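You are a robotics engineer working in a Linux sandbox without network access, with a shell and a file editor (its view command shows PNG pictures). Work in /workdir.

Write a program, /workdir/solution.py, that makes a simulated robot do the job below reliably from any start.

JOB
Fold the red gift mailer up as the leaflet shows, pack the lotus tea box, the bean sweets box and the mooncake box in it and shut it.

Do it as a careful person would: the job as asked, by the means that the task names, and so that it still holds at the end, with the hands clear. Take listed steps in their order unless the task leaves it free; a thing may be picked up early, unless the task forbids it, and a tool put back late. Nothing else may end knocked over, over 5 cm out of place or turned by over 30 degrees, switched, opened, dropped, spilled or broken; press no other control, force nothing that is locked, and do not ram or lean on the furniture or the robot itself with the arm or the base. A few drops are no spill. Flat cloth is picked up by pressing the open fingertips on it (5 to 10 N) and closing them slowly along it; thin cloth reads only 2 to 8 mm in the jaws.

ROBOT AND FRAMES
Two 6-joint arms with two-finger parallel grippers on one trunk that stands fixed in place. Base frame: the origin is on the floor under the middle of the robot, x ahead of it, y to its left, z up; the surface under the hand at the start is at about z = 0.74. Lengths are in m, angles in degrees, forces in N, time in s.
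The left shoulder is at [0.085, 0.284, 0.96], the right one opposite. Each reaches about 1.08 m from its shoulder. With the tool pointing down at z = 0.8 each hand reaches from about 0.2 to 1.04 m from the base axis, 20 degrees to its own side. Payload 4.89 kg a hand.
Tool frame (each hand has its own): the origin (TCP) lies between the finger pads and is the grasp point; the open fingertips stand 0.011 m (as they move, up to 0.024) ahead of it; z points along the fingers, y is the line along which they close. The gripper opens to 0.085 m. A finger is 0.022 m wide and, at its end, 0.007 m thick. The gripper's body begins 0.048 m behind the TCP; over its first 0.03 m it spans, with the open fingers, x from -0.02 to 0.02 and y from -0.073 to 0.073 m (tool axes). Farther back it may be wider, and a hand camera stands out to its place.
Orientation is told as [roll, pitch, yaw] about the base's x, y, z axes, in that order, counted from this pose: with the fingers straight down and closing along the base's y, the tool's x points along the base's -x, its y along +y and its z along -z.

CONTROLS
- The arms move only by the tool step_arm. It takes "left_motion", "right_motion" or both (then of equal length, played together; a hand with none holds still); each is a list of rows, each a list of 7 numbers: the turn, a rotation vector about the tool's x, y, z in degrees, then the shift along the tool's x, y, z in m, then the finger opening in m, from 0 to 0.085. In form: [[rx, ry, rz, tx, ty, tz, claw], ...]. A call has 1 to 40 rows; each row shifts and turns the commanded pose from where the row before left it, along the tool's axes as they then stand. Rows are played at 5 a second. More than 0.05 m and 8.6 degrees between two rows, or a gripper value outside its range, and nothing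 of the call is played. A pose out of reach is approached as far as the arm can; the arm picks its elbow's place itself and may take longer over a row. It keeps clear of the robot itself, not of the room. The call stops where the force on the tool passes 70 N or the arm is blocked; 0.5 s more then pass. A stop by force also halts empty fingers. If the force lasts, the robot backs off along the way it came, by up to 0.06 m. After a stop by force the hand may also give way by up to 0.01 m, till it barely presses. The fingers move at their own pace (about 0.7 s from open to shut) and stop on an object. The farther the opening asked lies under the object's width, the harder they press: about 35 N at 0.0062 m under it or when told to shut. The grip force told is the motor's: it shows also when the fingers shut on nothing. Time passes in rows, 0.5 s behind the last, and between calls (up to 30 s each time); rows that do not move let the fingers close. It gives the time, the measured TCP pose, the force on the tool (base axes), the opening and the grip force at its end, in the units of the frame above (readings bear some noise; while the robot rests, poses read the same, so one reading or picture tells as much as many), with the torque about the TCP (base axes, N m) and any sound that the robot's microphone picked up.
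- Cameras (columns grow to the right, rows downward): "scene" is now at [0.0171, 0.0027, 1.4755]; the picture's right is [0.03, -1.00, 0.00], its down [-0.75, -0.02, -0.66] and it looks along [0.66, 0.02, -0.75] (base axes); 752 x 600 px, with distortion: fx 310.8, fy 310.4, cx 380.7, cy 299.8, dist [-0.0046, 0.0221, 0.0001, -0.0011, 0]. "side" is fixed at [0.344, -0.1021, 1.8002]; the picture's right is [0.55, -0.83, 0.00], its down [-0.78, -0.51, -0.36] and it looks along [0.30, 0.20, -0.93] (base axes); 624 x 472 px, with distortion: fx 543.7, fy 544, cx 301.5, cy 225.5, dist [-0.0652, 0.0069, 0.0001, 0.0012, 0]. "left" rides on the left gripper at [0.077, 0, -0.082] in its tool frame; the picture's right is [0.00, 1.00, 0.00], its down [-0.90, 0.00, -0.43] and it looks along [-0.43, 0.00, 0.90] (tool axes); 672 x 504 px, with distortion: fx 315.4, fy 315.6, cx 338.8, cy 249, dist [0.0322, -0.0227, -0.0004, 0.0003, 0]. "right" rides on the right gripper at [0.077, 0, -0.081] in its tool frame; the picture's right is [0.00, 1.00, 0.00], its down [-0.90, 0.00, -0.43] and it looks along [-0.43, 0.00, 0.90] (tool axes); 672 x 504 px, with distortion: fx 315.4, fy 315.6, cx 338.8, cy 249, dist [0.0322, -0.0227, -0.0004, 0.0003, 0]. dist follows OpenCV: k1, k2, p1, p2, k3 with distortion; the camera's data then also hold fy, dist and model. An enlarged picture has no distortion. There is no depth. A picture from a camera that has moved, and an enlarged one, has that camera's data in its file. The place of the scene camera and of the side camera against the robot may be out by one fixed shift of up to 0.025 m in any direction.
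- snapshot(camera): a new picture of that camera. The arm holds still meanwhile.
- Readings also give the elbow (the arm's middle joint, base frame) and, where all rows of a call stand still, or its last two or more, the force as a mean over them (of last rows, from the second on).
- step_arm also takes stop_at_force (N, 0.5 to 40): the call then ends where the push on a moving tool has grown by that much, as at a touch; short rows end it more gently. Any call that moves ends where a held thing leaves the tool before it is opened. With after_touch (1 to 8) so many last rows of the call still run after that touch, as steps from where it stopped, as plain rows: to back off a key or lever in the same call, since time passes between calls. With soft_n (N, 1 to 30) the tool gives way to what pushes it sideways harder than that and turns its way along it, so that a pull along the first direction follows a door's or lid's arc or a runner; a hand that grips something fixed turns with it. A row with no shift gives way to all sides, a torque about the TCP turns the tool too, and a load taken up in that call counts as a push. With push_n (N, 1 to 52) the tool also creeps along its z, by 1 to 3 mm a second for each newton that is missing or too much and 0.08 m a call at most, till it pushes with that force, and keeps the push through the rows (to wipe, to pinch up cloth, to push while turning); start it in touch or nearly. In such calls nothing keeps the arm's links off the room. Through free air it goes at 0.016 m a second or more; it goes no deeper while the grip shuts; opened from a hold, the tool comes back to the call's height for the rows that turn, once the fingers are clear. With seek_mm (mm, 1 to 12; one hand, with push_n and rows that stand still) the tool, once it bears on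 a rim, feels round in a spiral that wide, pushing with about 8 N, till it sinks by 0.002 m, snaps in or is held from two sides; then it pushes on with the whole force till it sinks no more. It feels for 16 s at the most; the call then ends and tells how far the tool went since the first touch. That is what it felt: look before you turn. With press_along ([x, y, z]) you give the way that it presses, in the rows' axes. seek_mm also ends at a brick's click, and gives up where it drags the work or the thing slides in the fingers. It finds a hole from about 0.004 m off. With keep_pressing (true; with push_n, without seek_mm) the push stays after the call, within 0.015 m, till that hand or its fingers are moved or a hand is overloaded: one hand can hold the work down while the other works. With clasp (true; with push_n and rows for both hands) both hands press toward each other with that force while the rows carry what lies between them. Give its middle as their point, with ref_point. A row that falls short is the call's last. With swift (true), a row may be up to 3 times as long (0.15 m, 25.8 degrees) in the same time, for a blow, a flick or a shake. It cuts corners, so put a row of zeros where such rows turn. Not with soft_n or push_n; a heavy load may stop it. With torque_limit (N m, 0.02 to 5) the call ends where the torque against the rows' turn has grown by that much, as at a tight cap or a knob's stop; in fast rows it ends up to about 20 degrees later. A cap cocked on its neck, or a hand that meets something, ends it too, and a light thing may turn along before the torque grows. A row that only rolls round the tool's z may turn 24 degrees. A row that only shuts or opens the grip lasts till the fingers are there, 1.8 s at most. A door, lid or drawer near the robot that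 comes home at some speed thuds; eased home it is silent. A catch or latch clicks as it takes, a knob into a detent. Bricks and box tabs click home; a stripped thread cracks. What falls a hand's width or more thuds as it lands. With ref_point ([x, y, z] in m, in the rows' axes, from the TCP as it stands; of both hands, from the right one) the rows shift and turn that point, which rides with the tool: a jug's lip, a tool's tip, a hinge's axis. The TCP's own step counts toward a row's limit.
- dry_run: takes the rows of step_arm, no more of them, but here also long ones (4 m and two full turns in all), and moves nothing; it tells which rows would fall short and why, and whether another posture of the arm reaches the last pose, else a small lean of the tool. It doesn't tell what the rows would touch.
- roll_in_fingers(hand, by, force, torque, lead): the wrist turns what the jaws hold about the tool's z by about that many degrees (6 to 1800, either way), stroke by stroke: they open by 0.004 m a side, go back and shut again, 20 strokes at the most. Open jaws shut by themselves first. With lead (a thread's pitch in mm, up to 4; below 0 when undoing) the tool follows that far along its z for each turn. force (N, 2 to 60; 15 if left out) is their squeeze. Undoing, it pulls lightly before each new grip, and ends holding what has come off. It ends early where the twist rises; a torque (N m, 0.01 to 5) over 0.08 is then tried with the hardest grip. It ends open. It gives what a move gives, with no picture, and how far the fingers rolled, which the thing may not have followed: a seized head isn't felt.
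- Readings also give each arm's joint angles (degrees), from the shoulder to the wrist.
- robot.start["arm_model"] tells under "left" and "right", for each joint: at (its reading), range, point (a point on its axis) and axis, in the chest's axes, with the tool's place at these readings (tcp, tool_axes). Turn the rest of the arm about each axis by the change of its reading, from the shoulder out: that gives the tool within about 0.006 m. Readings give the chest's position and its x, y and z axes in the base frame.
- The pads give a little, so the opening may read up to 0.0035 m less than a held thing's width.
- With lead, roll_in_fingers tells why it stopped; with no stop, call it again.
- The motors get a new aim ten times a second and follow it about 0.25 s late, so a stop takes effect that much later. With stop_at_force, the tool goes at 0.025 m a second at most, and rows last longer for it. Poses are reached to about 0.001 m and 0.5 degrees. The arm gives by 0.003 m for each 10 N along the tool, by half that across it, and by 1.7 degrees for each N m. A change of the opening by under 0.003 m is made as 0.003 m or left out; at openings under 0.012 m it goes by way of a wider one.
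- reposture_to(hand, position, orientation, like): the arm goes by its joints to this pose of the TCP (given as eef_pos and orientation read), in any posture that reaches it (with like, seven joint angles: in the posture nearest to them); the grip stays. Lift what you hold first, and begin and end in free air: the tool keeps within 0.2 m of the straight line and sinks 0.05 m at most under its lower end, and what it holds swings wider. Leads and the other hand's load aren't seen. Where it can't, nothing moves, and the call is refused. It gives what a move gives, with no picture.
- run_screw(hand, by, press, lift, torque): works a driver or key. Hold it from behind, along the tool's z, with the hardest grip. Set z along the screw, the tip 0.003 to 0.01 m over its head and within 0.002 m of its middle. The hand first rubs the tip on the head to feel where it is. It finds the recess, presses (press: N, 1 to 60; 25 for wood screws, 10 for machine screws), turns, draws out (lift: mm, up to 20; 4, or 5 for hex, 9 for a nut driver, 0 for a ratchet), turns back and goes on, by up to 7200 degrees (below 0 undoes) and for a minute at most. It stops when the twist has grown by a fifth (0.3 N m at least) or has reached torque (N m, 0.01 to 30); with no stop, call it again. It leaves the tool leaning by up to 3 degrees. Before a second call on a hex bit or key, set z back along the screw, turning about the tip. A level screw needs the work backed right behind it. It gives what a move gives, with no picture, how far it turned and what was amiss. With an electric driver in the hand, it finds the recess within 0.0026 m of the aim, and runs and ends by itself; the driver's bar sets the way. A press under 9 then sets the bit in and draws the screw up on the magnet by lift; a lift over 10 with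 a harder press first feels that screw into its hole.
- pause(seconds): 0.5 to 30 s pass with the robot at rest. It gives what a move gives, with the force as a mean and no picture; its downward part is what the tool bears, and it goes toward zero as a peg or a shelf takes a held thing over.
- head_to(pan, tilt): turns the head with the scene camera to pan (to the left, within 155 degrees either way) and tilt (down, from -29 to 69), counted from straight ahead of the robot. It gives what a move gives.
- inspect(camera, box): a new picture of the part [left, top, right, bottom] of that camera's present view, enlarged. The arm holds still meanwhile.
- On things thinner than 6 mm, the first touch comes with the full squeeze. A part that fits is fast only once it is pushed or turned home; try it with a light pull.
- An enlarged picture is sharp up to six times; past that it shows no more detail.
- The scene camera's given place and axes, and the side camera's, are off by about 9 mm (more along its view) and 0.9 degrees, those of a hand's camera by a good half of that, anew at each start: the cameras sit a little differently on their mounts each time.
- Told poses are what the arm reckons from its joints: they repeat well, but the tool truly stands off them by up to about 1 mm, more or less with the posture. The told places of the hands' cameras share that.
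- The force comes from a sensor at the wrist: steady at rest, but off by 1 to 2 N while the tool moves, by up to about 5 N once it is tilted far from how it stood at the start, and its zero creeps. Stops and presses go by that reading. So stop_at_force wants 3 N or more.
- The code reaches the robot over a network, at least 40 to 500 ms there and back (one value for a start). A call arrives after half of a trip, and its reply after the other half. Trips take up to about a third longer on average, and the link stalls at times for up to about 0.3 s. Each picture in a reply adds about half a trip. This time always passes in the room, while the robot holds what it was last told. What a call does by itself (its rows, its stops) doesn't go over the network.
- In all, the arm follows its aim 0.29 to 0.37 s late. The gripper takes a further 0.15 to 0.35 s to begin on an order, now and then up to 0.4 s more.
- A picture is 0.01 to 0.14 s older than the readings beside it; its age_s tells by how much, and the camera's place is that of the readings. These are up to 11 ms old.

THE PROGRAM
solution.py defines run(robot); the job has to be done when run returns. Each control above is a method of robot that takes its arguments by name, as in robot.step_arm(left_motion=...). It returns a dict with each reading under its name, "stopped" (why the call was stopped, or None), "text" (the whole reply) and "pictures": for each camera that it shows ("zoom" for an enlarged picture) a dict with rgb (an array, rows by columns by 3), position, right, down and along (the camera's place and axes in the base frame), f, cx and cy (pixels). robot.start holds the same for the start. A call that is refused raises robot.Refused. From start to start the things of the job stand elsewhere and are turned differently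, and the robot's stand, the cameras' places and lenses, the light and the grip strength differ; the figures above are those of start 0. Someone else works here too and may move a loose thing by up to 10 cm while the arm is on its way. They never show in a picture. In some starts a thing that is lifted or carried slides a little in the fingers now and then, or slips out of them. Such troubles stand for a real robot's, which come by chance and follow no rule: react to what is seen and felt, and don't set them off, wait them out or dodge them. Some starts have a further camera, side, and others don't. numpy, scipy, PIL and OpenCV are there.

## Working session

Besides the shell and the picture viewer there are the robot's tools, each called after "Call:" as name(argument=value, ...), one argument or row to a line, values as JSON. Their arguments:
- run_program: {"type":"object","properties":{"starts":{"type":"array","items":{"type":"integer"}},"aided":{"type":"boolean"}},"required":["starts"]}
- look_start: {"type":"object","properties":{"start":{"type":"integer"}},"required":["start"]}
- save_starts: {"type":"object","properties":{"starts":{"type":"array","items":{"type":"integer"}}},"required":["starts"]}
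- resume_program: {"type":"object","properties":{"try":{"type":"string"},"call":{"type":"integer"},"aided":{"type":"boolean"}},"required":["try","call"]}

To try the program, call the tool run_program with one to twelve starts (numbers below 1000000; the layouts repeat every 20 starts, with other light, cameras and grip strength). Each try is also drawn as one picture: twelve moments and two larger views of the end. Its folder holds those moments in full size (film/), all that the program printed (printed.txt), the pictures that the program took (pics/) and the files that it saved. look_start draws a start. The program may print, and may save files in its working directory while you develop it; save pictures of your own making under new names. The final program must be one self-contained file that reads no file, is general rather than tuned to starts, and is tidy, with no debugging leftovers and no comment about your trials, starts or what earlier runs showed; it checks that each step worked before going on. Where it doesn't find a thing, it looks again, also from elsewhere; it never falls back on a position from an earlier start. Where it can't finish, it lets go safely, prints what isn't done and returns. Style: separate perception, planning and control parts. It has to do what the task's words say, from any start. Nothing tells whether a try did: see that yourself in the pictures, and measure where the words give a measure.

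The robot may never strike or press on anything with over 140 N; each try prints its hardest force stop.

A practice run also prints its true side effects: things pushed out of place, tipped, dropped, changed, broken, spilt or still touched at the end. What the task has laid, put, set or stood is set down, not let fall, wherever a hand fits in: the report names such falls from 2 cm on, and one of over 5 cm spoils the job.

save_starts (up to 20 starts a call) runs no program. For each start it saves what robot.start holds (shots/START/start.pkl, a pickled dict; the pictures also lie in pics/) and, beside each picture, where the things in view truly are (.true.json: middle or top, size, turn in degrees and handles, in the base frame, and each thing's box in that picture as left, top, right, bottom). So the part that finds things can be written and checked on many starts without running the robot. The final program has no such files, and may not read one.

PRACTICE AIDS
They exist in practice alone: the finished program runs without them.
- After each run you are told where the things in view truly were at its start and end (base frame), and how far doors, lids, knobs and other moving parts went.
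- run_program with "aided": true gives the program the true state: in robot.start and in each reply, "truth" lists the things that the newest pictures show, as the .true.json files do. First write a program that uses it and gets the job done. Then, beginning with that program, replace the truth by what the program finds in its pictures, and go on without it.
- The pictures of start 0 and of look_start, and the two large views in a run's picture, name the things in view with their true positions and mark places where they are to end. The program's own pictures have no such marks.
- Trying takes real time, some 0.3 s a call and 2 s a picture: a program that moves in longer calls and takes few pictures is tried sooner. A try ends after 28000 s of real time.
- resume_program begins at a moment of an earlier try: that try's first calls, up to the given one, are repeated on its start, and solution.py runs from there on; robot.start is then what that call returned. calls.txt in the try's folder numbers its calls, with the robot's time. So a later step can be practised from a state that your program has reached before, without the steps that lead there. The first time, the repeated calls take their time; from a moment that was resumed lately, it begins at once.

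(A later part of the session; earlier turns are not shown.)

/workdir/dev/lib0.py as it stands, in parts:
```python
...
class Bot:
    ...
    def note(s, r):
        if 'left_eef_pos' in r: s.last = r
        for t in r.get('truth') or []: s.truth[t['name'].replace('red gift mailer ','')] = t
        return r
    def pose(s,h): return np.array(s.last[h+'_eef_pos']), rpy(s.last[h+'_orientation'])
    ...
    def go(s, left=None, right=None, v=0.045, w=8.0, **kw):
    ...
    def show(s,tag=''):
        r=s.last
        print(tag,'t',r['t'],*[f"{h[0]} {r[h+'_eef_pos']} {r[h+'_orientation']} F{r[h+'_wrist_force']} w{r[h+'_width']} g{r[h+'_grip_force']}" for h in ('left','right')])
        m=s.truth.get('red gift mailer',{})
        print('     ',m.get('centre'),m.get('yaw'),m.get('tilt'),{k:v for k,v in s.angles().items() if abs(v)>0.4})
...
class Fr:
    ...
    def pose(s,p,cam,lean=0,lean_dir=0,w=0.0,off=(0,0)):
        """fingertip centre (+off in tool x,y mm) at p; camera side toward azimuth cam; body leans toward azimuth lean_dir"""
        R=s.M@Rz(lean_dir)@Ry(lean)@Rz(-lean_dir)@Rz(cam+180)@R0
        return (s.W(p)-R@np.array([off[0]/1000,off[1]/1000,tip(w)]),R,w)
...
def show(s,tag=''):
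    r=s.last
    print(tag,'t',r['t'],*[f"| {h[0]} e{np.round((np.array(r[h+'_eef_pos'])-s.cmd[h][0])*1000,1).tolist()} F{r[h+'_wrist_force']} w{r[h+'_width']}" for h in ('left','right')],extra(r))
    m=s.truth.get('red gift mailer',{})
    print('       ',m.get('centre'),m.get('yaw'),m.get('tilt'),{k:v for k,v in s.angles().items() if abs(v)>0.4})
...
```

```bash
cd /workdir; for d in $(ls -d runs/*|tail -3); do echo $d; cat $d/printed.txt; done
```

```text
runs/007_start18
/workdir/runs/007_start18 1798474442.7988043
[18]
near t3.7/10 | l [26.0, -134.8, 1.0] F[0.2, -0.1, 0.3] | r [15.7, 36.8, 10.7] F[1.4, -0.1, 0.0]  [0.0, 0.0, 1.0] -83.0 0 {}
press t5.1/14 | l [25.8, -134.8, 1.4] F[-0.1, -0.3, 0.2] | r [15.2, 36.9, 9.1] F[2.5, -4.7, 17.4]  [0.0, 0.0, 1.0] -83.0 0 {}
push t6.3/22 | l [25.6, -130.1, 0.9] F[-0.4, -2.5, 0.4] | r [15.2, 36.9, 9.1] F[2.2, -4.3, 17.8]  [0.0, 0.0, 1.0] -83.0 0 {}
a10 t8.0/34 | l [25.4, -128.5, 11.1] F[-0.2, -0.2, -0.4] | r [15.2, 36.9, 9.1] F[2.1, -4.1, 17.3]  [0.0, 0.0, 1.0] -83.0 0 {}
a40 t10.2/46 | l [25.5, -115.0, 40.5] F[0.2, -0.1, -0.7] | r [15.1, 37.0, 9.1] F[2.5, -3.9, 17.6]  [0.0, 0.0, 1.0] -83.0 0 {}
release t11.4/52 | l [25.4, -142.9, 7.6] F[-0.1, 0.0, 0.1] | r [15.1, 37.1, 9.2] F[2.0, -4.2, 17.7]  [0.0, 0.0, 1.0] -83.0 0 {}
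runs/007_start38
/workdir/runs/007_start38 1798474444.192952
[38]
near t3.2/7 | l [25.5, -133.9, 0.6] F[-0.0, -1.0, 1.1] | r [15.1, 36.3, 11.2] F[-0.3, 1.1, -1.2]  [0.0, 0.0, 1.0] -83.0 0 {}
press t4.3/12 | l [25.4, -134.1, 0.8] F[0.1, -0.8, 1.3] | r [14.5, 36.2, 8.7] F[0.5, -3.5, 14.8]  [0.0, 0.0, 1.0] -83.0 0 {}
push t5.2/17 | l [25.2, -130.3, 1.0] F[-0.4, -0.9, 0.5] | r [14.4, 36.2, 8.6] F[0.1, -3.5, 15.0]  [0.0, 0.0, 1.0] -83.0 0 {}
a10 t7.5/33 | l [24.9, -127.6, 11.2] F[-0.7, -0.6, -0.4] | r [14.6, 38.5, 9.0] F[0.4, 2.3, 14.2]  [0.0, 1.0, 1.0] -83.0 0 {'fw': 0.8}
a40 t9.5/42 | l [25.2, -105.5, 40.8] F[-0.0, -0.4, 0.2] | r [14.6, 38.5, 8.6] F[0.3, 1.7, 13.8]  [0.0, 1.0, 1.0] -83.0 0 {'fw': 0.8}
release t10.6/47 | l [25.4, -141.8, 7.2] F[-0.5, -0.5, 0.2] | r [14.6, 38.5, 8.6] F[-0.2, 1.7, 13.8]  [0.0, 1.0, 1.0] -83.0 0 {'fw': 0.8}
runs/007_start58
/workdir/runs/007_start58 1798474440.3579168
[58]
near t4.2/11 | l [-239.0, 0.8, 1.2] F[0.3, -0.4, 0.0] | r [35.9, 0.2, 12.1] F[1.1, 0.1, -0.1]  [0.0, 0.0, 1.0] -83.0 0 {}
press t6.4/18 | l [-238.9, 0.3, 1.4] F[0.4, -0.2, 0.0] | r [35.9, 0.9, 8.5] F[0.5, -3.1, 16.2]  [0.0, 0.0, 1.0] -83.0 0 {}
push t7.4/26 | l [-234.7, 0.4, 1.5] F[-3.2, -1.0, -0.4] | r [35.9, 0.9, 8.5] F[0.8, -3.2, 16.4]  [0.0, 0.0, 1.0] -83.0 0 {}
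a5 t8.9/37 | l [-233.7, 0.3, 12.8] F[-0.4, -0.3, -0.6] | r [35.9, 0.9, 8.5] F[0.8, -3.2, 16.1]  [0.0, 0.0, 1.0] -83.0 0 {}
a10 t10.1/44 | l [-231.5, -0.2, 24.4] F[-0.0, -0.4, -0.5] | r [35.9, 0.9, 8.5] F[0.3, -3.2, 16.4]  [0.0, 0.0, 1.0] -83.0 0 {}
a20 t11.4/52 | l [-225.8, -0.5, 46.0] F[0.0, 0.2, -1.1] | r [35.9, 0.9, 8.5] F[0.5, -3.2, 16.6]  [0.0, 0.0, 1.0] -83.0 0 {}
a30 t12.7/60 | l [-216.2, -0.1, 66.6] F[0.0, 0.3, -0.8] | r [35.9, 0.9, 8.5] F[0.6, -3.2, 16.1]  [0.0, 0.0, 1.0] -83.0 0 {}
release t13.9/66 | l [-252.1, 0.2, 27.7] F[0.1, -0.4, -0.5] | r [35.9, 0.9, 8.5] F[1.0, -3.5, 16.4]  [0.0, 0.0, 1.0] -83.0 0 {}
1798474506.4142349
```

```bash
cd /workdir; cat >> dev/lib0.py <<'EOF'
import os,builtins
SID=int(os.getcwd().split('start')[-1].split('_')[0]) if 'start' in os.getcwd() else 0
_log=open('log.txt','w')
def print(*a,**k): builtins.print(*a,file=_log,flush=True)
EOF
cat > dev/e5.py <<'EOF'
def run(robot):
    b=Bot(robot); V=SID//20
    m=b.truth['red gift mailer']
    if SID%20==18:
        b.F=F=Fr(m['centre'],-83.3)
        H=lambda z:F.pose((15,45,z),-90,35,90,w=0.07,off=(-11,0))
        if V in(0,1): P=lambda y,z:F.pose((25,y,z),-90,off=(-11,0))
        if V==2: P=lambda y,z:F.pose((-40,y,z+0.7),180,6,-90,w=0.06,off=(0,30*YS))
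        if V==3: P=lambda y,z:F.pose((25,y,z+1.9),-90,5,-90,off=(-11,0))
        if V==4: P=lambda y,z:F.pose((-40,y,z),180,0,-90,off=(0,-7*YS))
        YS=1
        if V in (2,4):
            R=P(0,0)[1]; YS=1 if (F.M.T@R[:,1])[1]<0 else -1
        b.go(left=[F.pose((0,-135,160),-90,20,-90),P(-124,20),P(-124,2)],right=[F.pose((120,100,160),-90,35,90,w=0.07),H(40),H(5)]); b.show('near')
        b.go(right=H(-7),left=P(-124,-0.5),v=0.005); b.show('press')
        y=-119.5+[2.5,4.5,3.5,3.5,3.5][V]
        b.go(left=P(y,-0.3),v=0.003); b.show('push')
        for z in (0.7,1.4,2,2.7,3.4,4,5,6,8):
            b.go(left=P(y,z)); b.show(f'z{z}')
        b.note(robot.snapshot(camera='left'))
    else:
        b.F=F=Fr(m['centre'],-13)
        H=lambda z:F.pose((30,0,z),180,25,-60,w=0.0)
        P=lambda x,z:F.pose((x,0,z),0,50,180,off=(11,0))
        b.go(left=[P(-260,150),P(-250,30),P(-250,-8)],right=[H(150),H(40),H(10)]); b.show('near')
        b.go(right=H(1),left=P(-212,-8),v=0.01); b.show('press')
        def arc(a,r=115): return P(-93.3-r*np.cos(np.radians(a)),r*np.sin(np.radians(a)))
        for a in (2,5,10,20,30,45):
            b.go(left=arc(a),v=0.015); b.show(f'a{a}')
        b.go(left=arc(10),v=0.015); b.show('rel')
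        b.note(robot.pause(seconds=2)); b.show('pause')
EOF
cat dev/lib0.py dev/e5.py > solution.py
```

```text
(no output)
```

Call:
run_program(
  starts=[18,38,58,78,98,0],
  aided=true,
)

```text
start 18: the program ran to its end; ended at 20 s after 13 calls; force stops 0; side effects: gift box is still touched; picture: runs/008_start18/film.png
truly, at the start (base frame, m): red gift mailer middle [0.619, -0.025, 0.741], turned -83.0 degrees; lotus tea box middle [0.548, -0.388, 0.75], turned -63.0 degrees; red gift mailer inside top [0.623, -0.024, 0.743], turned -83.0 degrees; bean sweets box middle [0.614, 0.307, 0.749], turned -77.0 degrees; mooncake box middle [0.768, 0.234, 0.751], turned -139.0 degrees; red gift mailer right inner wall middle [0.642, -0.218, 0.741], turned to 0.0 degrees (shut 90.0, open 0.0); red gift mailer right wall top middle [0.638, -0.184, 0.741], turned to 0.0 degrees (shut 90.0, open 0.0); red gift mailer left inner wall middle [0.597, 0.168, 0.741], turned to 0.0 degrees (shut 90.0, open 0.0); red gift mailer right outer wall middle [0.634, -0.149, 0.741], turned to -0.0 degrees (shut 90.0, open 0.0); red gift mailer right front ear middle [0.547, -0.149, 0.741], turned to -0.0 degrees (shut 90.0, open 0.0); red gift mailer left wall top middle [0.601, 0.134, 0.741], turned to 0.0 degrees (shut 90.0, open 0.0); red gift mailer right back ear middle [0.719, -0.129, 0.741], turned to 0.0 degrees (shut 90.0, open 0.0); red gift mailer left outer wall middle [0.605, 0.099, 0.741], turned to -0.0 degrees (shut 90.0, open 0.0); red gift mailer left front ear middle [0.52, 0.079, 0.741], turned to -0.0 degrees (shut 90.0, open 0.0); red gift mailer left back ear middle [0.692, 0.1, 0.741], turned to 0.0 degrees (shut 90.0,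 open 0.0); red gift mailer right lid wing middle [0.805, -0.109, 0.741], turned to 0.0 degrees (shut 90.0, open 0.0)
truly, at the end (base frame, m): red gift mailer middle [0.62, -0.025, 0.741], turned -83.0 degrees; lotus tea box middle [0.548, -0.388, 0.75], turned -63.0 degrees; red gift mailer inside top [0.624, -0.024, 0.743], turned -83.0 degrees; bean sweets box middle [0.614, 0.307, 0.749], turned -77.0 degrees; mooncake box middle [0.768, 0.234, 0.751], turned -139.0 degrees; red gift mailer back wall middle [0.708, -0.014, 0.742], turned to 0.0 degrees (shut 90.0, open 0.0); red gift mailer front wall middle [0.533, -0.035, 0.742], turned to 0.4 degrees (shut 90.0, open 0.0); red gift mailer right front ear middle [0.548, -0.149, 0.742], turned to 0.0 degrees (shut 90.0, open 0.0); red gift mailer right back ear middle [0.72, -0.129, 0.742], turned to 0.0 degrees (shut 90.0, open 0.0); red gift mailer right outer wall middle [0.635, -0.149, 0.742], turned to 0.0 degrees (shut 90.0, open 0.0); red gift mailer lid middle [0.794, -0.004, 0.742], turned to -0.0 degrees (shut 90.0, open 0.0); red gift mailer left back ear middle [0.693, 0.1, 0.742], turned to 0.0 degrees (shut 90.0, open 0.0); red gift mailer left outer wall middle [0.606, 0.099, 0.742], turned to 0.0 degrees (shut 90.0, open 0.0); red gift mailer left front ear middle [0.521, 0.079, 0.742], turned to 0.0 degrees (shut 90.0, open 0.0); red gift mailer right wall top middle [0.639, -0.183, 0.742], turned to -0.0 degrees (shut 90.0, open 0.0); red gift mailer right lid wing middle [0.806, -0.109, 0.742], turned to 0.0 degrees (shut 90.0, open 0.0)
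truly, parts that move: red gift mailer right inner wall turns from 90 (shut) to 0 (open) degrees: 0 at the start, 0 to 0 on the way, 0 at the end; red gift mailer right wall top turns from 90 (shut) to 0 (open) degrees: 0 at the start, 0 to 0 on the way, -0 at the end; red gift mailer left inner wall turns from 90 (shut) to 0 (open) degrees: 0 at the start, 0 to 0 on the way, 0 at the end; red gift mailer right outer wall turns from 90 (shut) to 0 (open) degrees: -0 at the start, -0 to -0 on the way, 0 at the end; red gift mailer right front ear turns from 90 (shut) to 0 (open) degrees: -0 at the start, -0 to -0 on the way, 0 at the end; red gift mailer left wall top turns from 90 (shut) to 0 (open) degrees: 0 at the start, 0 to 0 on the way, 0 at the end; red gift mailer right back ear turns from 90 (shut) to 0 (open) degrees: 0 at the start, 0 to 0 on the way, 0 at the end; red gift mailer left outer wall turns from 90 (shut) to 0 (open) degrees: -0 at the start, -0 to -0 on the way, 0 at the end

start 38: the program ran to its end; ended at 15 s after 13 calls; force stops 0; side effects: gift box is still touched; picture: runs/008_start38/film.png
truly, at the start (base frame, m): red gift mailer middle [0.619, -0.025, 0.741], turned -83.0 degrees; lotus tea box middle [0.548, -0.388, 0.75], turned -63.0 degrees; red gift mailer inside top [0.623, -0.025, 0.743], turned -83.0 degrees; bean sweets box middle [0.614, 0.307, 0.749], turned -77.0 degrees; mooncake box middle [0.768, 0.234, 0.751], turned -139.0 degrees; red gift mailer right front ear middle [0.547, -0.149, 0.741], turned to -0.0 degrees (shut 90.0, open 0.0); red gift mailer right outer wall middle [0.634, -0.149, 0.741], turned to -0.0 degrees (shut 90.0, open 0.0); red gift mailer right wall top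 middle [0.638, -0.184, 0.741], turned to 0.0 degrees (shut 90.0, open 0.0); red gift mailer right inner wall middle [0.642, -0.218, 0.741], turned to 0.0 degrees (shut 90.0, open 0.0); red gift mailer front wall middle [0.532, -0.035, 0.741], turned to 0.0 degrees (shut 90.0, open 0.0); red gift mailer right back ear middle [0.719, -0.129, 0.741], turned to 0.0 degrees (shut 90.0, open 0.0); red gift mailer left inner wall middle [0.597, 0.168, 0.741], turned to 0.0 degrees (shut 90.0, open 0.0); red gift mailer left wall top middle [0.601, 0.134, 0.741], turned to 0.0 degrees (shut 90.0, open 0.0); red gift mailer back wall middle [0.707, -0.015, 0.741], turned to -0.0 degrees (shut 90.0, open 0.0); red gift mailer left front ear middle [0.52, 0.079, 0.741], turned to -0.0 degrees (shut 90.0, open 0.0); red gift mailer left outer wall middle [0.605, 0.099, 0.741], turned to -0.0 degrees (shut 90.0, open 0.0)
truly, at the end (base frame, m): red gift mailer middle [0.621, -0.025, 0.741], turned -83.0 degrees; lotus tea box middle [0.548, -0.388, 0.75], turned -63.0 degrees; red gift mailer inside top [0.625, -0.024, 0.743], turned -83.0 degrees; bean sweets box middle [0.614, 0.307, 0.749], turned -77.0 degrees; mooncake box middle [0.768, 0.234, 0.751], turned -139.0 degrees; red gift mailer back wall middle [0.708, -0.014, 0.742], turned to 0.0 degrees (shut 90.0, open 0.0); red gift mailer front wall middle [0.534, -0.035, 0.742], turned to 1.2 degrees (shut 90.0, open 0.0); red gift mailer right front ear middle [0.548, -0.149, 0.742], turned to 0.0 degrees (shut 90.0, open 0.0); red gift mailer right back ear middle [0.72, -0.129, 0.742], turned to 0.0 degrees (shut 90.0, open 0.0); red gift mailer right outer wall middle [0.636, -0.149, 0.742], turned to 0.0 degrees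 (shut 90.0, open 0.0); red gift mailer lid middle [0.794, -0.004, 0.742], turned to -0.0 degrees (shut 90.0, open 0.0); red gift mailer left back ear middle [0.693, 0.099, 0.742], turned to 0.0 degrees (shut 90.0, open 0.0); red gift mailer left outer wall middle [0.606, 0.099, 0.742], turned to 0.0 degrees (shut 90.0, open 0.0); red gift mailer left front ear middle [0.521, 0.079, 0.742], turned to 0.0 degrees (shut 90.0, open 0.0); red gift mailer right wall top middle [0.64, -0.184, 0.742], turned to -0.0 degrees (shut 90.0, open 0.0); red gift mailer right lid wing middle [0.807, -0.109, 0.742], turned to 0.0 degrees (shut 90.0, open 0.0)
truly, parts that move: red gift mailer right front ear turns from 90 (shut) to 0 (open) degrees: -0 at the start, -0 to -0 on the way, 0 at the end; red gift mailer right outer wall turns from 90 (shut) to 0 (open) degrees: -0 at the start, -0 to -0 on the way, 0 at the end; red gift mailer right wall top turns from 90 (shut) to 0 (open) degrees: 0 at the start, 0 to 0 on the way, -0 at the end; red gift mailer right inner wall turns from 90 (shut) to 0 (open) degrees: 0 at the start, 0 to 0 on the way, 0 at the end; red gift mailer front wall turns from 90 (shut) to 0 (open) degrees: 0 at the start, 0 to 2.7 on the way, 1.2 at the end; red gift mailer right back ear turns from 90 (shut) to 0 (open) degrees: 0 at the start, 0 to 0 on the way, 0 at the end; red gift mailer left inner wall turns from 90 (shut) to 0 (open) degrees: 0 at the start, 0 to 0 on the way, 0 at the end; red gift mailer left wall top turns from 90 (shut) to 0 (open) degrees: 0 at the start, 0 to 0 on the way, 0 at the end

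start 58: the program ran to its end; ended at 18 s after 13 calls; force stops 0; side effects: gift box is still touched; picture: runs/008_start58/film.png
truly, at the start (base frame, m): red gift mailer middle [0.619, -0.025, 0.741], turned -83.0 degrees; lotus tea box middle [0.548, -0.388, 0.75], turned -63.0 degrees; red gift mailer inside top [0.623, -0.025, 0.743], turned -83.0 degrees; bean sweets box middle [0.614, 0.307, 0.749], turned -77.0 degrees; mooncake box middle [0.768, 0.234, 0.751], turned -139.0 degrees; red gift mailer left inner wall middle [0.597, 0.168, 0.741], turned to 0.0 degrees (shut 90.0, open 0.0); red gift mailer left wall top middle [0.601, 0.134, 0.741], turned to 0.0 degrees (shut 90.0, open 0.0); red gift mailer right inner wall middle [0.642, -0.218, 0.741], turned to 0.0 degrees (shut 90.0, open 0.0); red gift mailer left front ear middle [0.52, 0.079, 0.741], turned to -0.0 degrees (shut 90.0, open 0.0); red gift mailer right wall top middle [0.638, -0.184, 0.741], turned to 0.0 degrees (shut 90.0, open 0.0); red gift mailer left outer wall middle [0.605, 0.099, 0.741], turned to -0.0 degrees (shut 90.0, open 0.0); red gift mailer right front ear middle [0.547, -0.149, 0.741], turned to -0.0 degrees (shut 90.0, open 0.0); red gift mailer right outer wall middle [0.634, -0.149, 0.741], turned to -0.0 degrees (shut 90.0, open 0.0); red gift mailer left back ear middle [0.692, 0.099, 0.741], turned to 0.0 degrees (shut 90.0, open 0.0); red gift mailer right back ear middle [0.719, -0.129, 0.741], turned to 0.0 degrees (shut 90.0, open 0.0); red gift mailer front wall middle [0.532, -0.035, 0.741], turned to 0.0 degrees (shut 90.0, open 0.0)
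truly, at the end (base frame, m): red gift mailer middle [0.62, -0.025, 0.741], turned -84.0 degrees; red gift mailer inside top [0.624, -0.024, 0.743], turned -84.0 degrees; bean sweets box middle [0.614, 0.307, 0.749], turned -77.0 degrees; mooncake box middle [0.768, 0.234, 0.751], turned -139.0 degrees; red gift mailer front wall middle [0.533, -0.034, 0.742], turned to 0.6 degrees (shut 90.0, open 0.0); red gift mailer back wall middle [0.708, -0.015, 0.741], turned to 0.0 degrees (shut 90.0, open 0.0); red gift mailer left front ear middle [0.521, 0.08, 0.742], turned to -0.0 degrees (shut 90.0, open 0.0); red gift mailer right back ear middle [0.719, -0.129, 0.741], turned to 0.0 degrees (shut 90.0, open 0.0); red gift mailer right outer wall middle [0.634, -0.149, 0.742], turned to 0.0 degrees (shut 90.0, open 0.0); red gift mailer left outer wall middle [0.606, 0.1, 0.742], turned to 0.0 degrees (shut 90.0, open 0.0); red gift mailer lid middle [0.793, -0.005, 0.741], turned to -0.0 degrees (shut 90.0, open 0.0); red gift mailer left back ear middle [0.693, 0.099, 0.742], turned to 0.0 degrees (shut 90.0, open 0.0); red gift mailer left wall top middle [0.602, 0.134, 0.742], turned to -0.0 degrees (shut 90.0, open 0.0); red gift mailer right wall top middle [0.638, -0.183, 0.742], turned to -0.0 degrees (shut 90.0, open 0.0); red gift mailer right front ear middle [0.547, -0.149, 0.742], turned to -0.0 degrees (shut 90.0, open 0.0); red gift mailer right lid wing middle [0.806, -0.11, 0.741], turned to 0.0 degrees (shut 90.0, open 0.0)
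truly, parts that move: red gift mailer left inner wall turns from 90 (shut) to 0 (open) degrees: 0 at the start, 0 to 0 on the way, 0 at the end; red gift mailer left wall top turns from 90 (shut) to 0 (open) degrees: 0 at the start, 0 to 0 on the way, -0 at the end; red gift mailer right inner wall turns from 90 (shut) to 0 (open) degrees: 0 at the start, 0 to 0 on the way, 0 at the end; red gift mailer left front ear turns from 90 (shut) to 0 (open) degrees: -0 at the start, -0 to -0 on the way, -0 at the end; red gift mailer right wall top turns from 90 (shut) to 0 (open) degrees: 0 at the start, 0 to 0 on the way, -0 at the end; red gift mailer left outer wall turns from 90 (shut) to 0 (open) degrees: -0 at the start, -0 to -0 on the way, 0 at the end; red gift mailer right front ear turns from 90 (shut) to 0 (open) degrees: -0 at the start, -0 to -0 on the way, -0 at the end; red gift mailer right outer wall turns from 90 (shut) to 0 (open) degrees: -0 at the start, -0 to -0 on the way, 0 at the end

start 78: the program ran to its end; ended at 15 s after 13 calls; force stops 0; side effects: gift box is still touched; picture: runs/008_start78/film.png
truly, at the start (base frame, m): red gift mailer middle [0.619, -0.025, 0.741], turned -83.0 degrees; lotus tea box middle [0.548, -0.388, 0.75], turned -63.0 degrees; red gift mailer inside top [0.623, -0.025, 0.743], turned -83.0 degrees; bean sweets box middle [0.614, 0.307, 0.749], turned -77.0 degrees; mooncake box middle [0.768, 0.234, 0.751], turned -139.0 degrees; red gift mailer right inner wall middle [0.642, -0.218, 0.741], turned to 0.0 degrees (shut 90.0, open 0.0); red gift mailer right wall top middle [0.638, -0.184, 0.741], turned to 0.0 degrees (shut 90.0, open 0.0); red gift mailer right outer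 wall middle [0.634, -0.149, 0.741], turned to -0.0 degrees (shut 90.0, open 0.0); red gift mailer right back ear middle [0.719, -0.129, 0.741], turned to 0.0 degrees (shut 90.0, open 0.0); red gift mailer right front ear middle [0.547, -0.149, 0.741], turned to -0.0 degrees (shut 90.0, open 0.0); red gift mailer right lid wing middle [0.805, -0.109, 0.741], turned to 0.0 degrees (shut 90.0, open 0.0); red gift mailer left inner wall middle [0.597, 0.168, 0.741], turned to 0.0 degrees (shut 90.0, open 0.0); red gift mailer left wall top middle [0.601, 0.134, 0.741], turned to 0.0 degrees (shut 90.0, open 0.0); red gift mailer back wall middle [0.707, -0.015, 0.741], turned to -0.0 degrees (shut 90.0, open 0.0); red gift mailer left front ear middle [0.52, 0.079, 0.741], turned to -0.0 degrees (shut 90.0, open 0.0); red gift mailer left outer wall middle [0.605, 0.099, 0.741], turned to -0.0 degrees (shut 90.0, open 0.0)
truly, at the end (base frame, m): red gift mailer middle [0.62, -0.025, 0.741], turned -83.0 degrees; lotus tea box middle [0.548, -0.388, 0.75], turned -63.0 degrees; red gift mailer inside top [0.624, -0.024, 0.743], turned -83.0 degrees; bean sweets box middle [0.614, 0.307, 0.749], turned -77.0 degrees; mooncake box middle [0.768, 0.234, 0.751], turned -139.0 degrees; red gift mailer back wall middle [0.707, -0.015, 0.742], turned to 0.0 degrees (shut 90.0, open 0.0); red gift mailer front wall middle [0.533, -0.035, 0.742], turned to -0.0 degrees (shut 90.0, open 0.0); red gift mailer right front ear middle [0.547, -0.149, 0.742], turned to 0.0 degrees (shut 90.0, open 0.0); red gift mailer right back ear middle [0.719, -0.129, 0.742], turned to 0.0 degrees (shut 90.0, open 0.0); red gift mailer right outer wall middle [0.635, -0.149, 0.742], turned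 to 0.0 degrees (shut 90.0, open 0.0); red gift mailer lid middle [0.793, -0.004, 0.742], turned to -0.0 degrees (shut 90.0, open 0.0); red gift mailer left back ear middle [0.692, 0.099, 0.742], turned to 0.0 degrees (shut 90.0, open 0.0); red gift mailer left outer wall middle [0.605, 0.099, 0.742], turned to 0.0 degrees (shut 90.0, open 0.0); red gift mailer left front ear middle [0.52, 0.079, 0.742], turned to 0.0 degrees (shut 90.0, open 0.0); red gift mailer right wall top middle [0.639, -0.184, 0.742], turned to -0.0 degrees (shut 90.0, open 0.0); red gift mailer right lid wing middle [0.806, -0.109, 0.742], turned to 0.0 degrees (shut 90.0, open 0.0)
truly, parts that move: red gift mailer right inner wall turns from 90 (shut) to 0 (open) degrees: 0 at the start, 0 to 0 on the way, 0 at the end; red gift mailer right wall top turns from 90 (shut) to 0 (open) degrees: 0 at the start, 0 to 0 on the way, -0 at the end; red gift mailer right outer wall turns from 90 (shut) to 0 (open) degrees: -0 at the start, -0 to -0 on the way, 0 at the end; red gift mailer right back ear turns from 90 (shut) to 0 (open) degrees: 0 at the start, 0 to 0 on the way, 0 at the end; red gift mailer right front ear turns from 90 (shut) to 0 (open) degrees: -0 at the start, -0 to -0 on the way, 0 at the end; red gift mailer right lid wing turns from 90 (shut) to 0 (open) degrees: 0 at the start, 0 to 0 on the way, 0 at the end; red gift mailer left inner wall turns from 90 (shut) to 0 (open) degrees: 0 at the start, 0 to 0 on the way, 0 at the end; red gift mailer left wall top turns from 90 (shut) to 0 (open) degrees: 0 at the start, 0 to 0 on the way, 0 at the end

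start 98: the program ran to its end; ended at 20 s after 13 calls; force stops 0; side effects: gift box is still touched; picture: runs/008_start98/film.png
truly, at the start (base frame, m): red gift mailer middle [0.619, -0.025, 0.741], turned -83.0 degrees; lotus tea box middle [0.548, -0.388, 0.75], turned -63.0 degrees; red gift mailer inside top [0.623, -0.024, 0.743], turned -83.0 degrees; bean sweets box middle [0.614, 0.307, 0.749], turned -77.0 degrees; mooncake box middle [0.768, 0.234, 0.751], turned -139.0 degrees; red gift mailer right inner wall middle [0.642, -0.218, 0.741], turned to 0.0 degrees (shut 90.0, open 0.0); red gift mailer right wall top middle [0.638, -0.184, 0.741], turned to 0.0 degrees (shut 90.0, open 0.0); red gift mailer right outer wall middle [0.634, -0.149, 0.741], turned to -0.0 degrees (shut 90.0, open 0.0); red gift mailer right back ear middle [0.719, -0.129, 0.741], turned to 0.0 degrees (shut 90.0, open 0.0); red gift mailer right front ear middle [0.547, -0.149, 0.741], turned to -0.0 degrees (shut 90.0, open 0.0); red gift mailer left inner wall middle [0.597, 0.168, 0.741], turned to 0.0 degrees (shut 90.0, open 0.0); red gift mailer right lid wing middle [0.805, -0.109, 0.741], turned to 0.0 degrees (shut 90.0, open 0.0); red gift mailer left wall top middle [0.601, 0.134, 0.741], turned to 0.0 degrees (shut 90.0, open 0.0); red gift mailer left back ear middle [0.692, 0.1, 0.741], turned to 0.0 degrees (shut 90.0, open 0.0); red gift mailer left outer wall middle [0.605, 0.099, 0.741], turned to -0.0 degrees (shut 90.0, open 0.0); mailer leaflet middle [1.007, -0.188, 0.873], turned -97.0 degrees
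truly, at the end (base frame, m): red gift mailer middle [0.62, -0.025, 0.741], turned -83.0 degrees; lotus tea box middle [0.548, -0.388, 0.75], turned -63.0 degrees; red gift mailer inside top [0.624, -0.024, 0.743], turned -83.0 degrees; bean sweets box middle [0.614, 0.307, 0.749], turned -77.0 degrees; mooncake box middle [0.768, 0.234, 0.751], turned -139.0 degrees; red gift mailer back wall middle [0.708, -0.014, 0.741], turned to 0.0 degrees (shut 90.0, open 0.0); red gift mailer front wall middle [0.533, -0.035, 0.742], turned to 0.7 degrees (shut 90.0, open 0.0); red gift mailer left front ear middle [0.521, 0.08, 0.742], turned to -0.0 degrees (shut 90.0, open 0.0); red gift mailer right back ear middle [0.719, -0.129, 0.742], turned to 0.0 degrees (shut 90.0, open 0.0); red gift mailer right outer wall middle [0.634, -0.149, 0.742], turned to 0.0 degrees (shut 90.0, open 0.0); red gift mailer lid middle [0.793, -0.005, 0.742], turned to 0.0 degrees (shut 90.0, open 0.0); red gift mailer left back ear middle [0.693, 0.1, 0.742], turned to 0.0 degrees (shut 90.0, open 0.0); red gift mailer left outer wall middle [0.606, 0.1, 0.742], turned to 0.0 degrees (shut 90.0, open 0.0); red gift mailer right wall top middle [0.638, -0.183, 0.742], turned to -0.0 degrees (shut 90.0, open 0.0); red gift mailer right lid wing middle [0.806, -0.109, 0.742], turned to 0.0 degrees (shut 90.0, open 0.0); red gift mailer right front ear middle [0.547, -0.149, 0.742], turned to -0.0 degrees (shut 90.0, open 0.0)
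truly, parts that move: red gift mailer right inner wall turns from 90 (shut) to 0 (open) degrees: 0 at the start, 0 to 0 on the way, 0 at the end; red gift mailer right wall top turns from 90 (shut) to 0 (open) degrees: 0 at the start, 0 to 0 on the way, -0 at the end; red gift mailer right outer wall turns from 90 (shut) to 0 (open) degrees: -0 at the start, -0 to -0 on the way, 0 at the end; red gift mailer right back ear turns from 90 (shut) to 0 (open) degrees: 0 at the start, 0 to 0 on the way, 0 at the end; red gift mailer right front ear turns from 90 (shut) to 0 (open) degrees: -0 at the start, -0 to -0 on the way, -0 at the end; red gift mailer left inner wall turns from 90 (shut) to 0 (open) degrees: 0 at the start, 0 to 0 on the way, 0 at the end; red gift mailer right lid wing turns from 90 (shut) to 0 (open) degrees: 0 at the start, 0 to 0 on the way, 0 at the end; red gift mailer left wall top turns from 90 (shut) to 0 (open) degrees: 0 at the start, 0 to 0 on the way, 0 at the end

start 0: the program ran to its end; ended at 19 s after 10 calls; force stops 0; side effects: none; picture: runs/008_start0/film.png
truly, at the start (base frame, m): red gift mailer middle [0.658, -0.042, 0.741], turned -13.0 degrees; lotus tea box middle [0.617, -0.332, 0.75], turned 144.0 degrees; red gift mailer inside top [0.659, -0.038, 0.743], turned -13.0 degrees; bean sweets box middle [0.698, 0.324, 0.749], turned 160.0 degrees; mooncake box middle [0.701, 0.418, 0.751], turned -164.0 degrees; red gift mailer front wall middle [0.638, -0.127, 0.741], turned to 0.0 degrees (shut 90.0, open 0.0); red gift mailer left front ear middle [0.526, -0.1, 0.741], turned to -0.0 degrees (shut 90.0, open 0.0); red gift mailer right front ear middle [0.75, -0.153, 0.741], turned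 to -0.0 degrees (shut 90.0, open 0.0); red gift mailer left outer wall middle [0.536, -0.013, 0.741], turned to -0.0 degrees (shut 90.0, open 0.0); red gift mailer right outer wall middle [0.78, -0.071, 0.741], turned to -0.0 degrees (shut 90.0, open 0.0); red gift mailer left wall top middle [0.503, -0.005, 0.741], turned to -0.0 degrees (shut 90.0, open 0.0); red gift mailer tuck flap middle [0.718, 0.208, 0.741], turned to -0.0 degrees (shut 90.0, open 0.0); red gift mailer right wall top middle [0.814, -0.079, 0.741], turned to 0.0 degrees (shut 90.0, open 0.0); red gift mailer back wall middle [0.679, 0.044, 0.741], turned to -0.0 degrees (shut 90.0, open 0.0); red gift mailer left inner wall middle [0.469, 0.003, 0.741], turned to -0.0 degrees (shut 90.0, open 0.0); red gift mailer left lid wing middle [0.596, 0.152, 0.741], turned to 0.0 degrees (shut 90.0, open 0.0)
truly, at the end (base frame, m): red gift mailer middle [0.658, -0.042, 0.741], turned -13.0 degrees; lotus tea box middle [0.617, -0.332, 0.75], turned 144.0 degrees; red gift mailer inside top [0.659, -0.038, 0.743], turned -13.0 degrees; bean sweets box middle [0.698, 0.324, 0.749], turned 160.0 degrees; mooncake box middle [0.701, 0.418, 0.751], turned -164.0 degrees; red gift mailer front wall middle [0.638, -0.127, 0.741], turned to 0.0 degrees (shut 90.0, open 0.0); red gift mailer right outer wall middle [0.78, -0.071, 0.741], turned to -0.0 degrees (shut 90.0, open 0.0); red gift mailer left inner wall middle [0.469, 0.003, 0.741], turned to -0.0 degrees (shut 90.0, open 0.0); red gift mailer right front ear middle [0.75, -0.153, 0.741], turned to -0.0 degrees (shut 90.0, open 0.0); red gift mailer back wall middle [0.679, 0.044, 0.741], turned to -0.0 degrees (shut 90.0, open 0.0); red gift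 mailer left wall top middle [0.503, -0.005, 0.741], turned to -0.0 degrees (shut 90.0, open 0.0); red gift mailer right wall top middle [0.814, -0.079, 0.741], turned to 0.0 degrees (shut 90.0, open 0.0); red gift mailer right back ear middle [0.79, 0.016, 0.741], turned to 0.0 degrees (shut 90.0, open 0.0); red gift mailer left outer wall middle [0.536, -0.013, 0.741], turned to -0.0 degrees (shut 90.0, open 0.0); red gift mailer left back ear middle [0.566, 0.069, 0.741], turned to 0.0 degrees (shut 90.0, open 0.0); red gift mailer left front ear middle [0.526, -0.1, 0.741], turned to -0.0 degrees (shut 90.0, open 0.0)
truly, parts that move: red gift mailer front wall turns from 90 (shut) to 0 (open) degrees: 0 at the start, 0 to 0 on the way, 0 at the end; red gift mailer left front ear turns from 90 (shut) to 0 (open) degrees: -0 at the start, -0 to -0 on the way, -0 at the end; red gift mailer right front ear turns from 90 (shut) to 0 (open) degrees: -0 at the start, -0 to -0 on the way, -0 at the end; red gift mailer left outer wall turns from 90 (shut) to 0 (open) degrees: -0 at the start, -0 to -0 on the way, -0 at the end; red gift mailer right outer wall turns from 90 (shut) to 0 (open) degrees: -0 at the start, -0 to -0 on the way, -0 at the end; red gift mailer left wall top turns from 90 (shut) to 0 (open) degrees: -0 at the start, -0 to -0 on the way, -0 at the end; red gift mailer tuck flap turns from 90 (shut) to 0 (open) degrees: -0 at the start, -0 to -0 on the way, -0 at the end; red gift mailer right wall top turns from 90 (shut) to 0 (open) degrees: 0 at the start, 0 to 0 on the way, 0 at the end
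```

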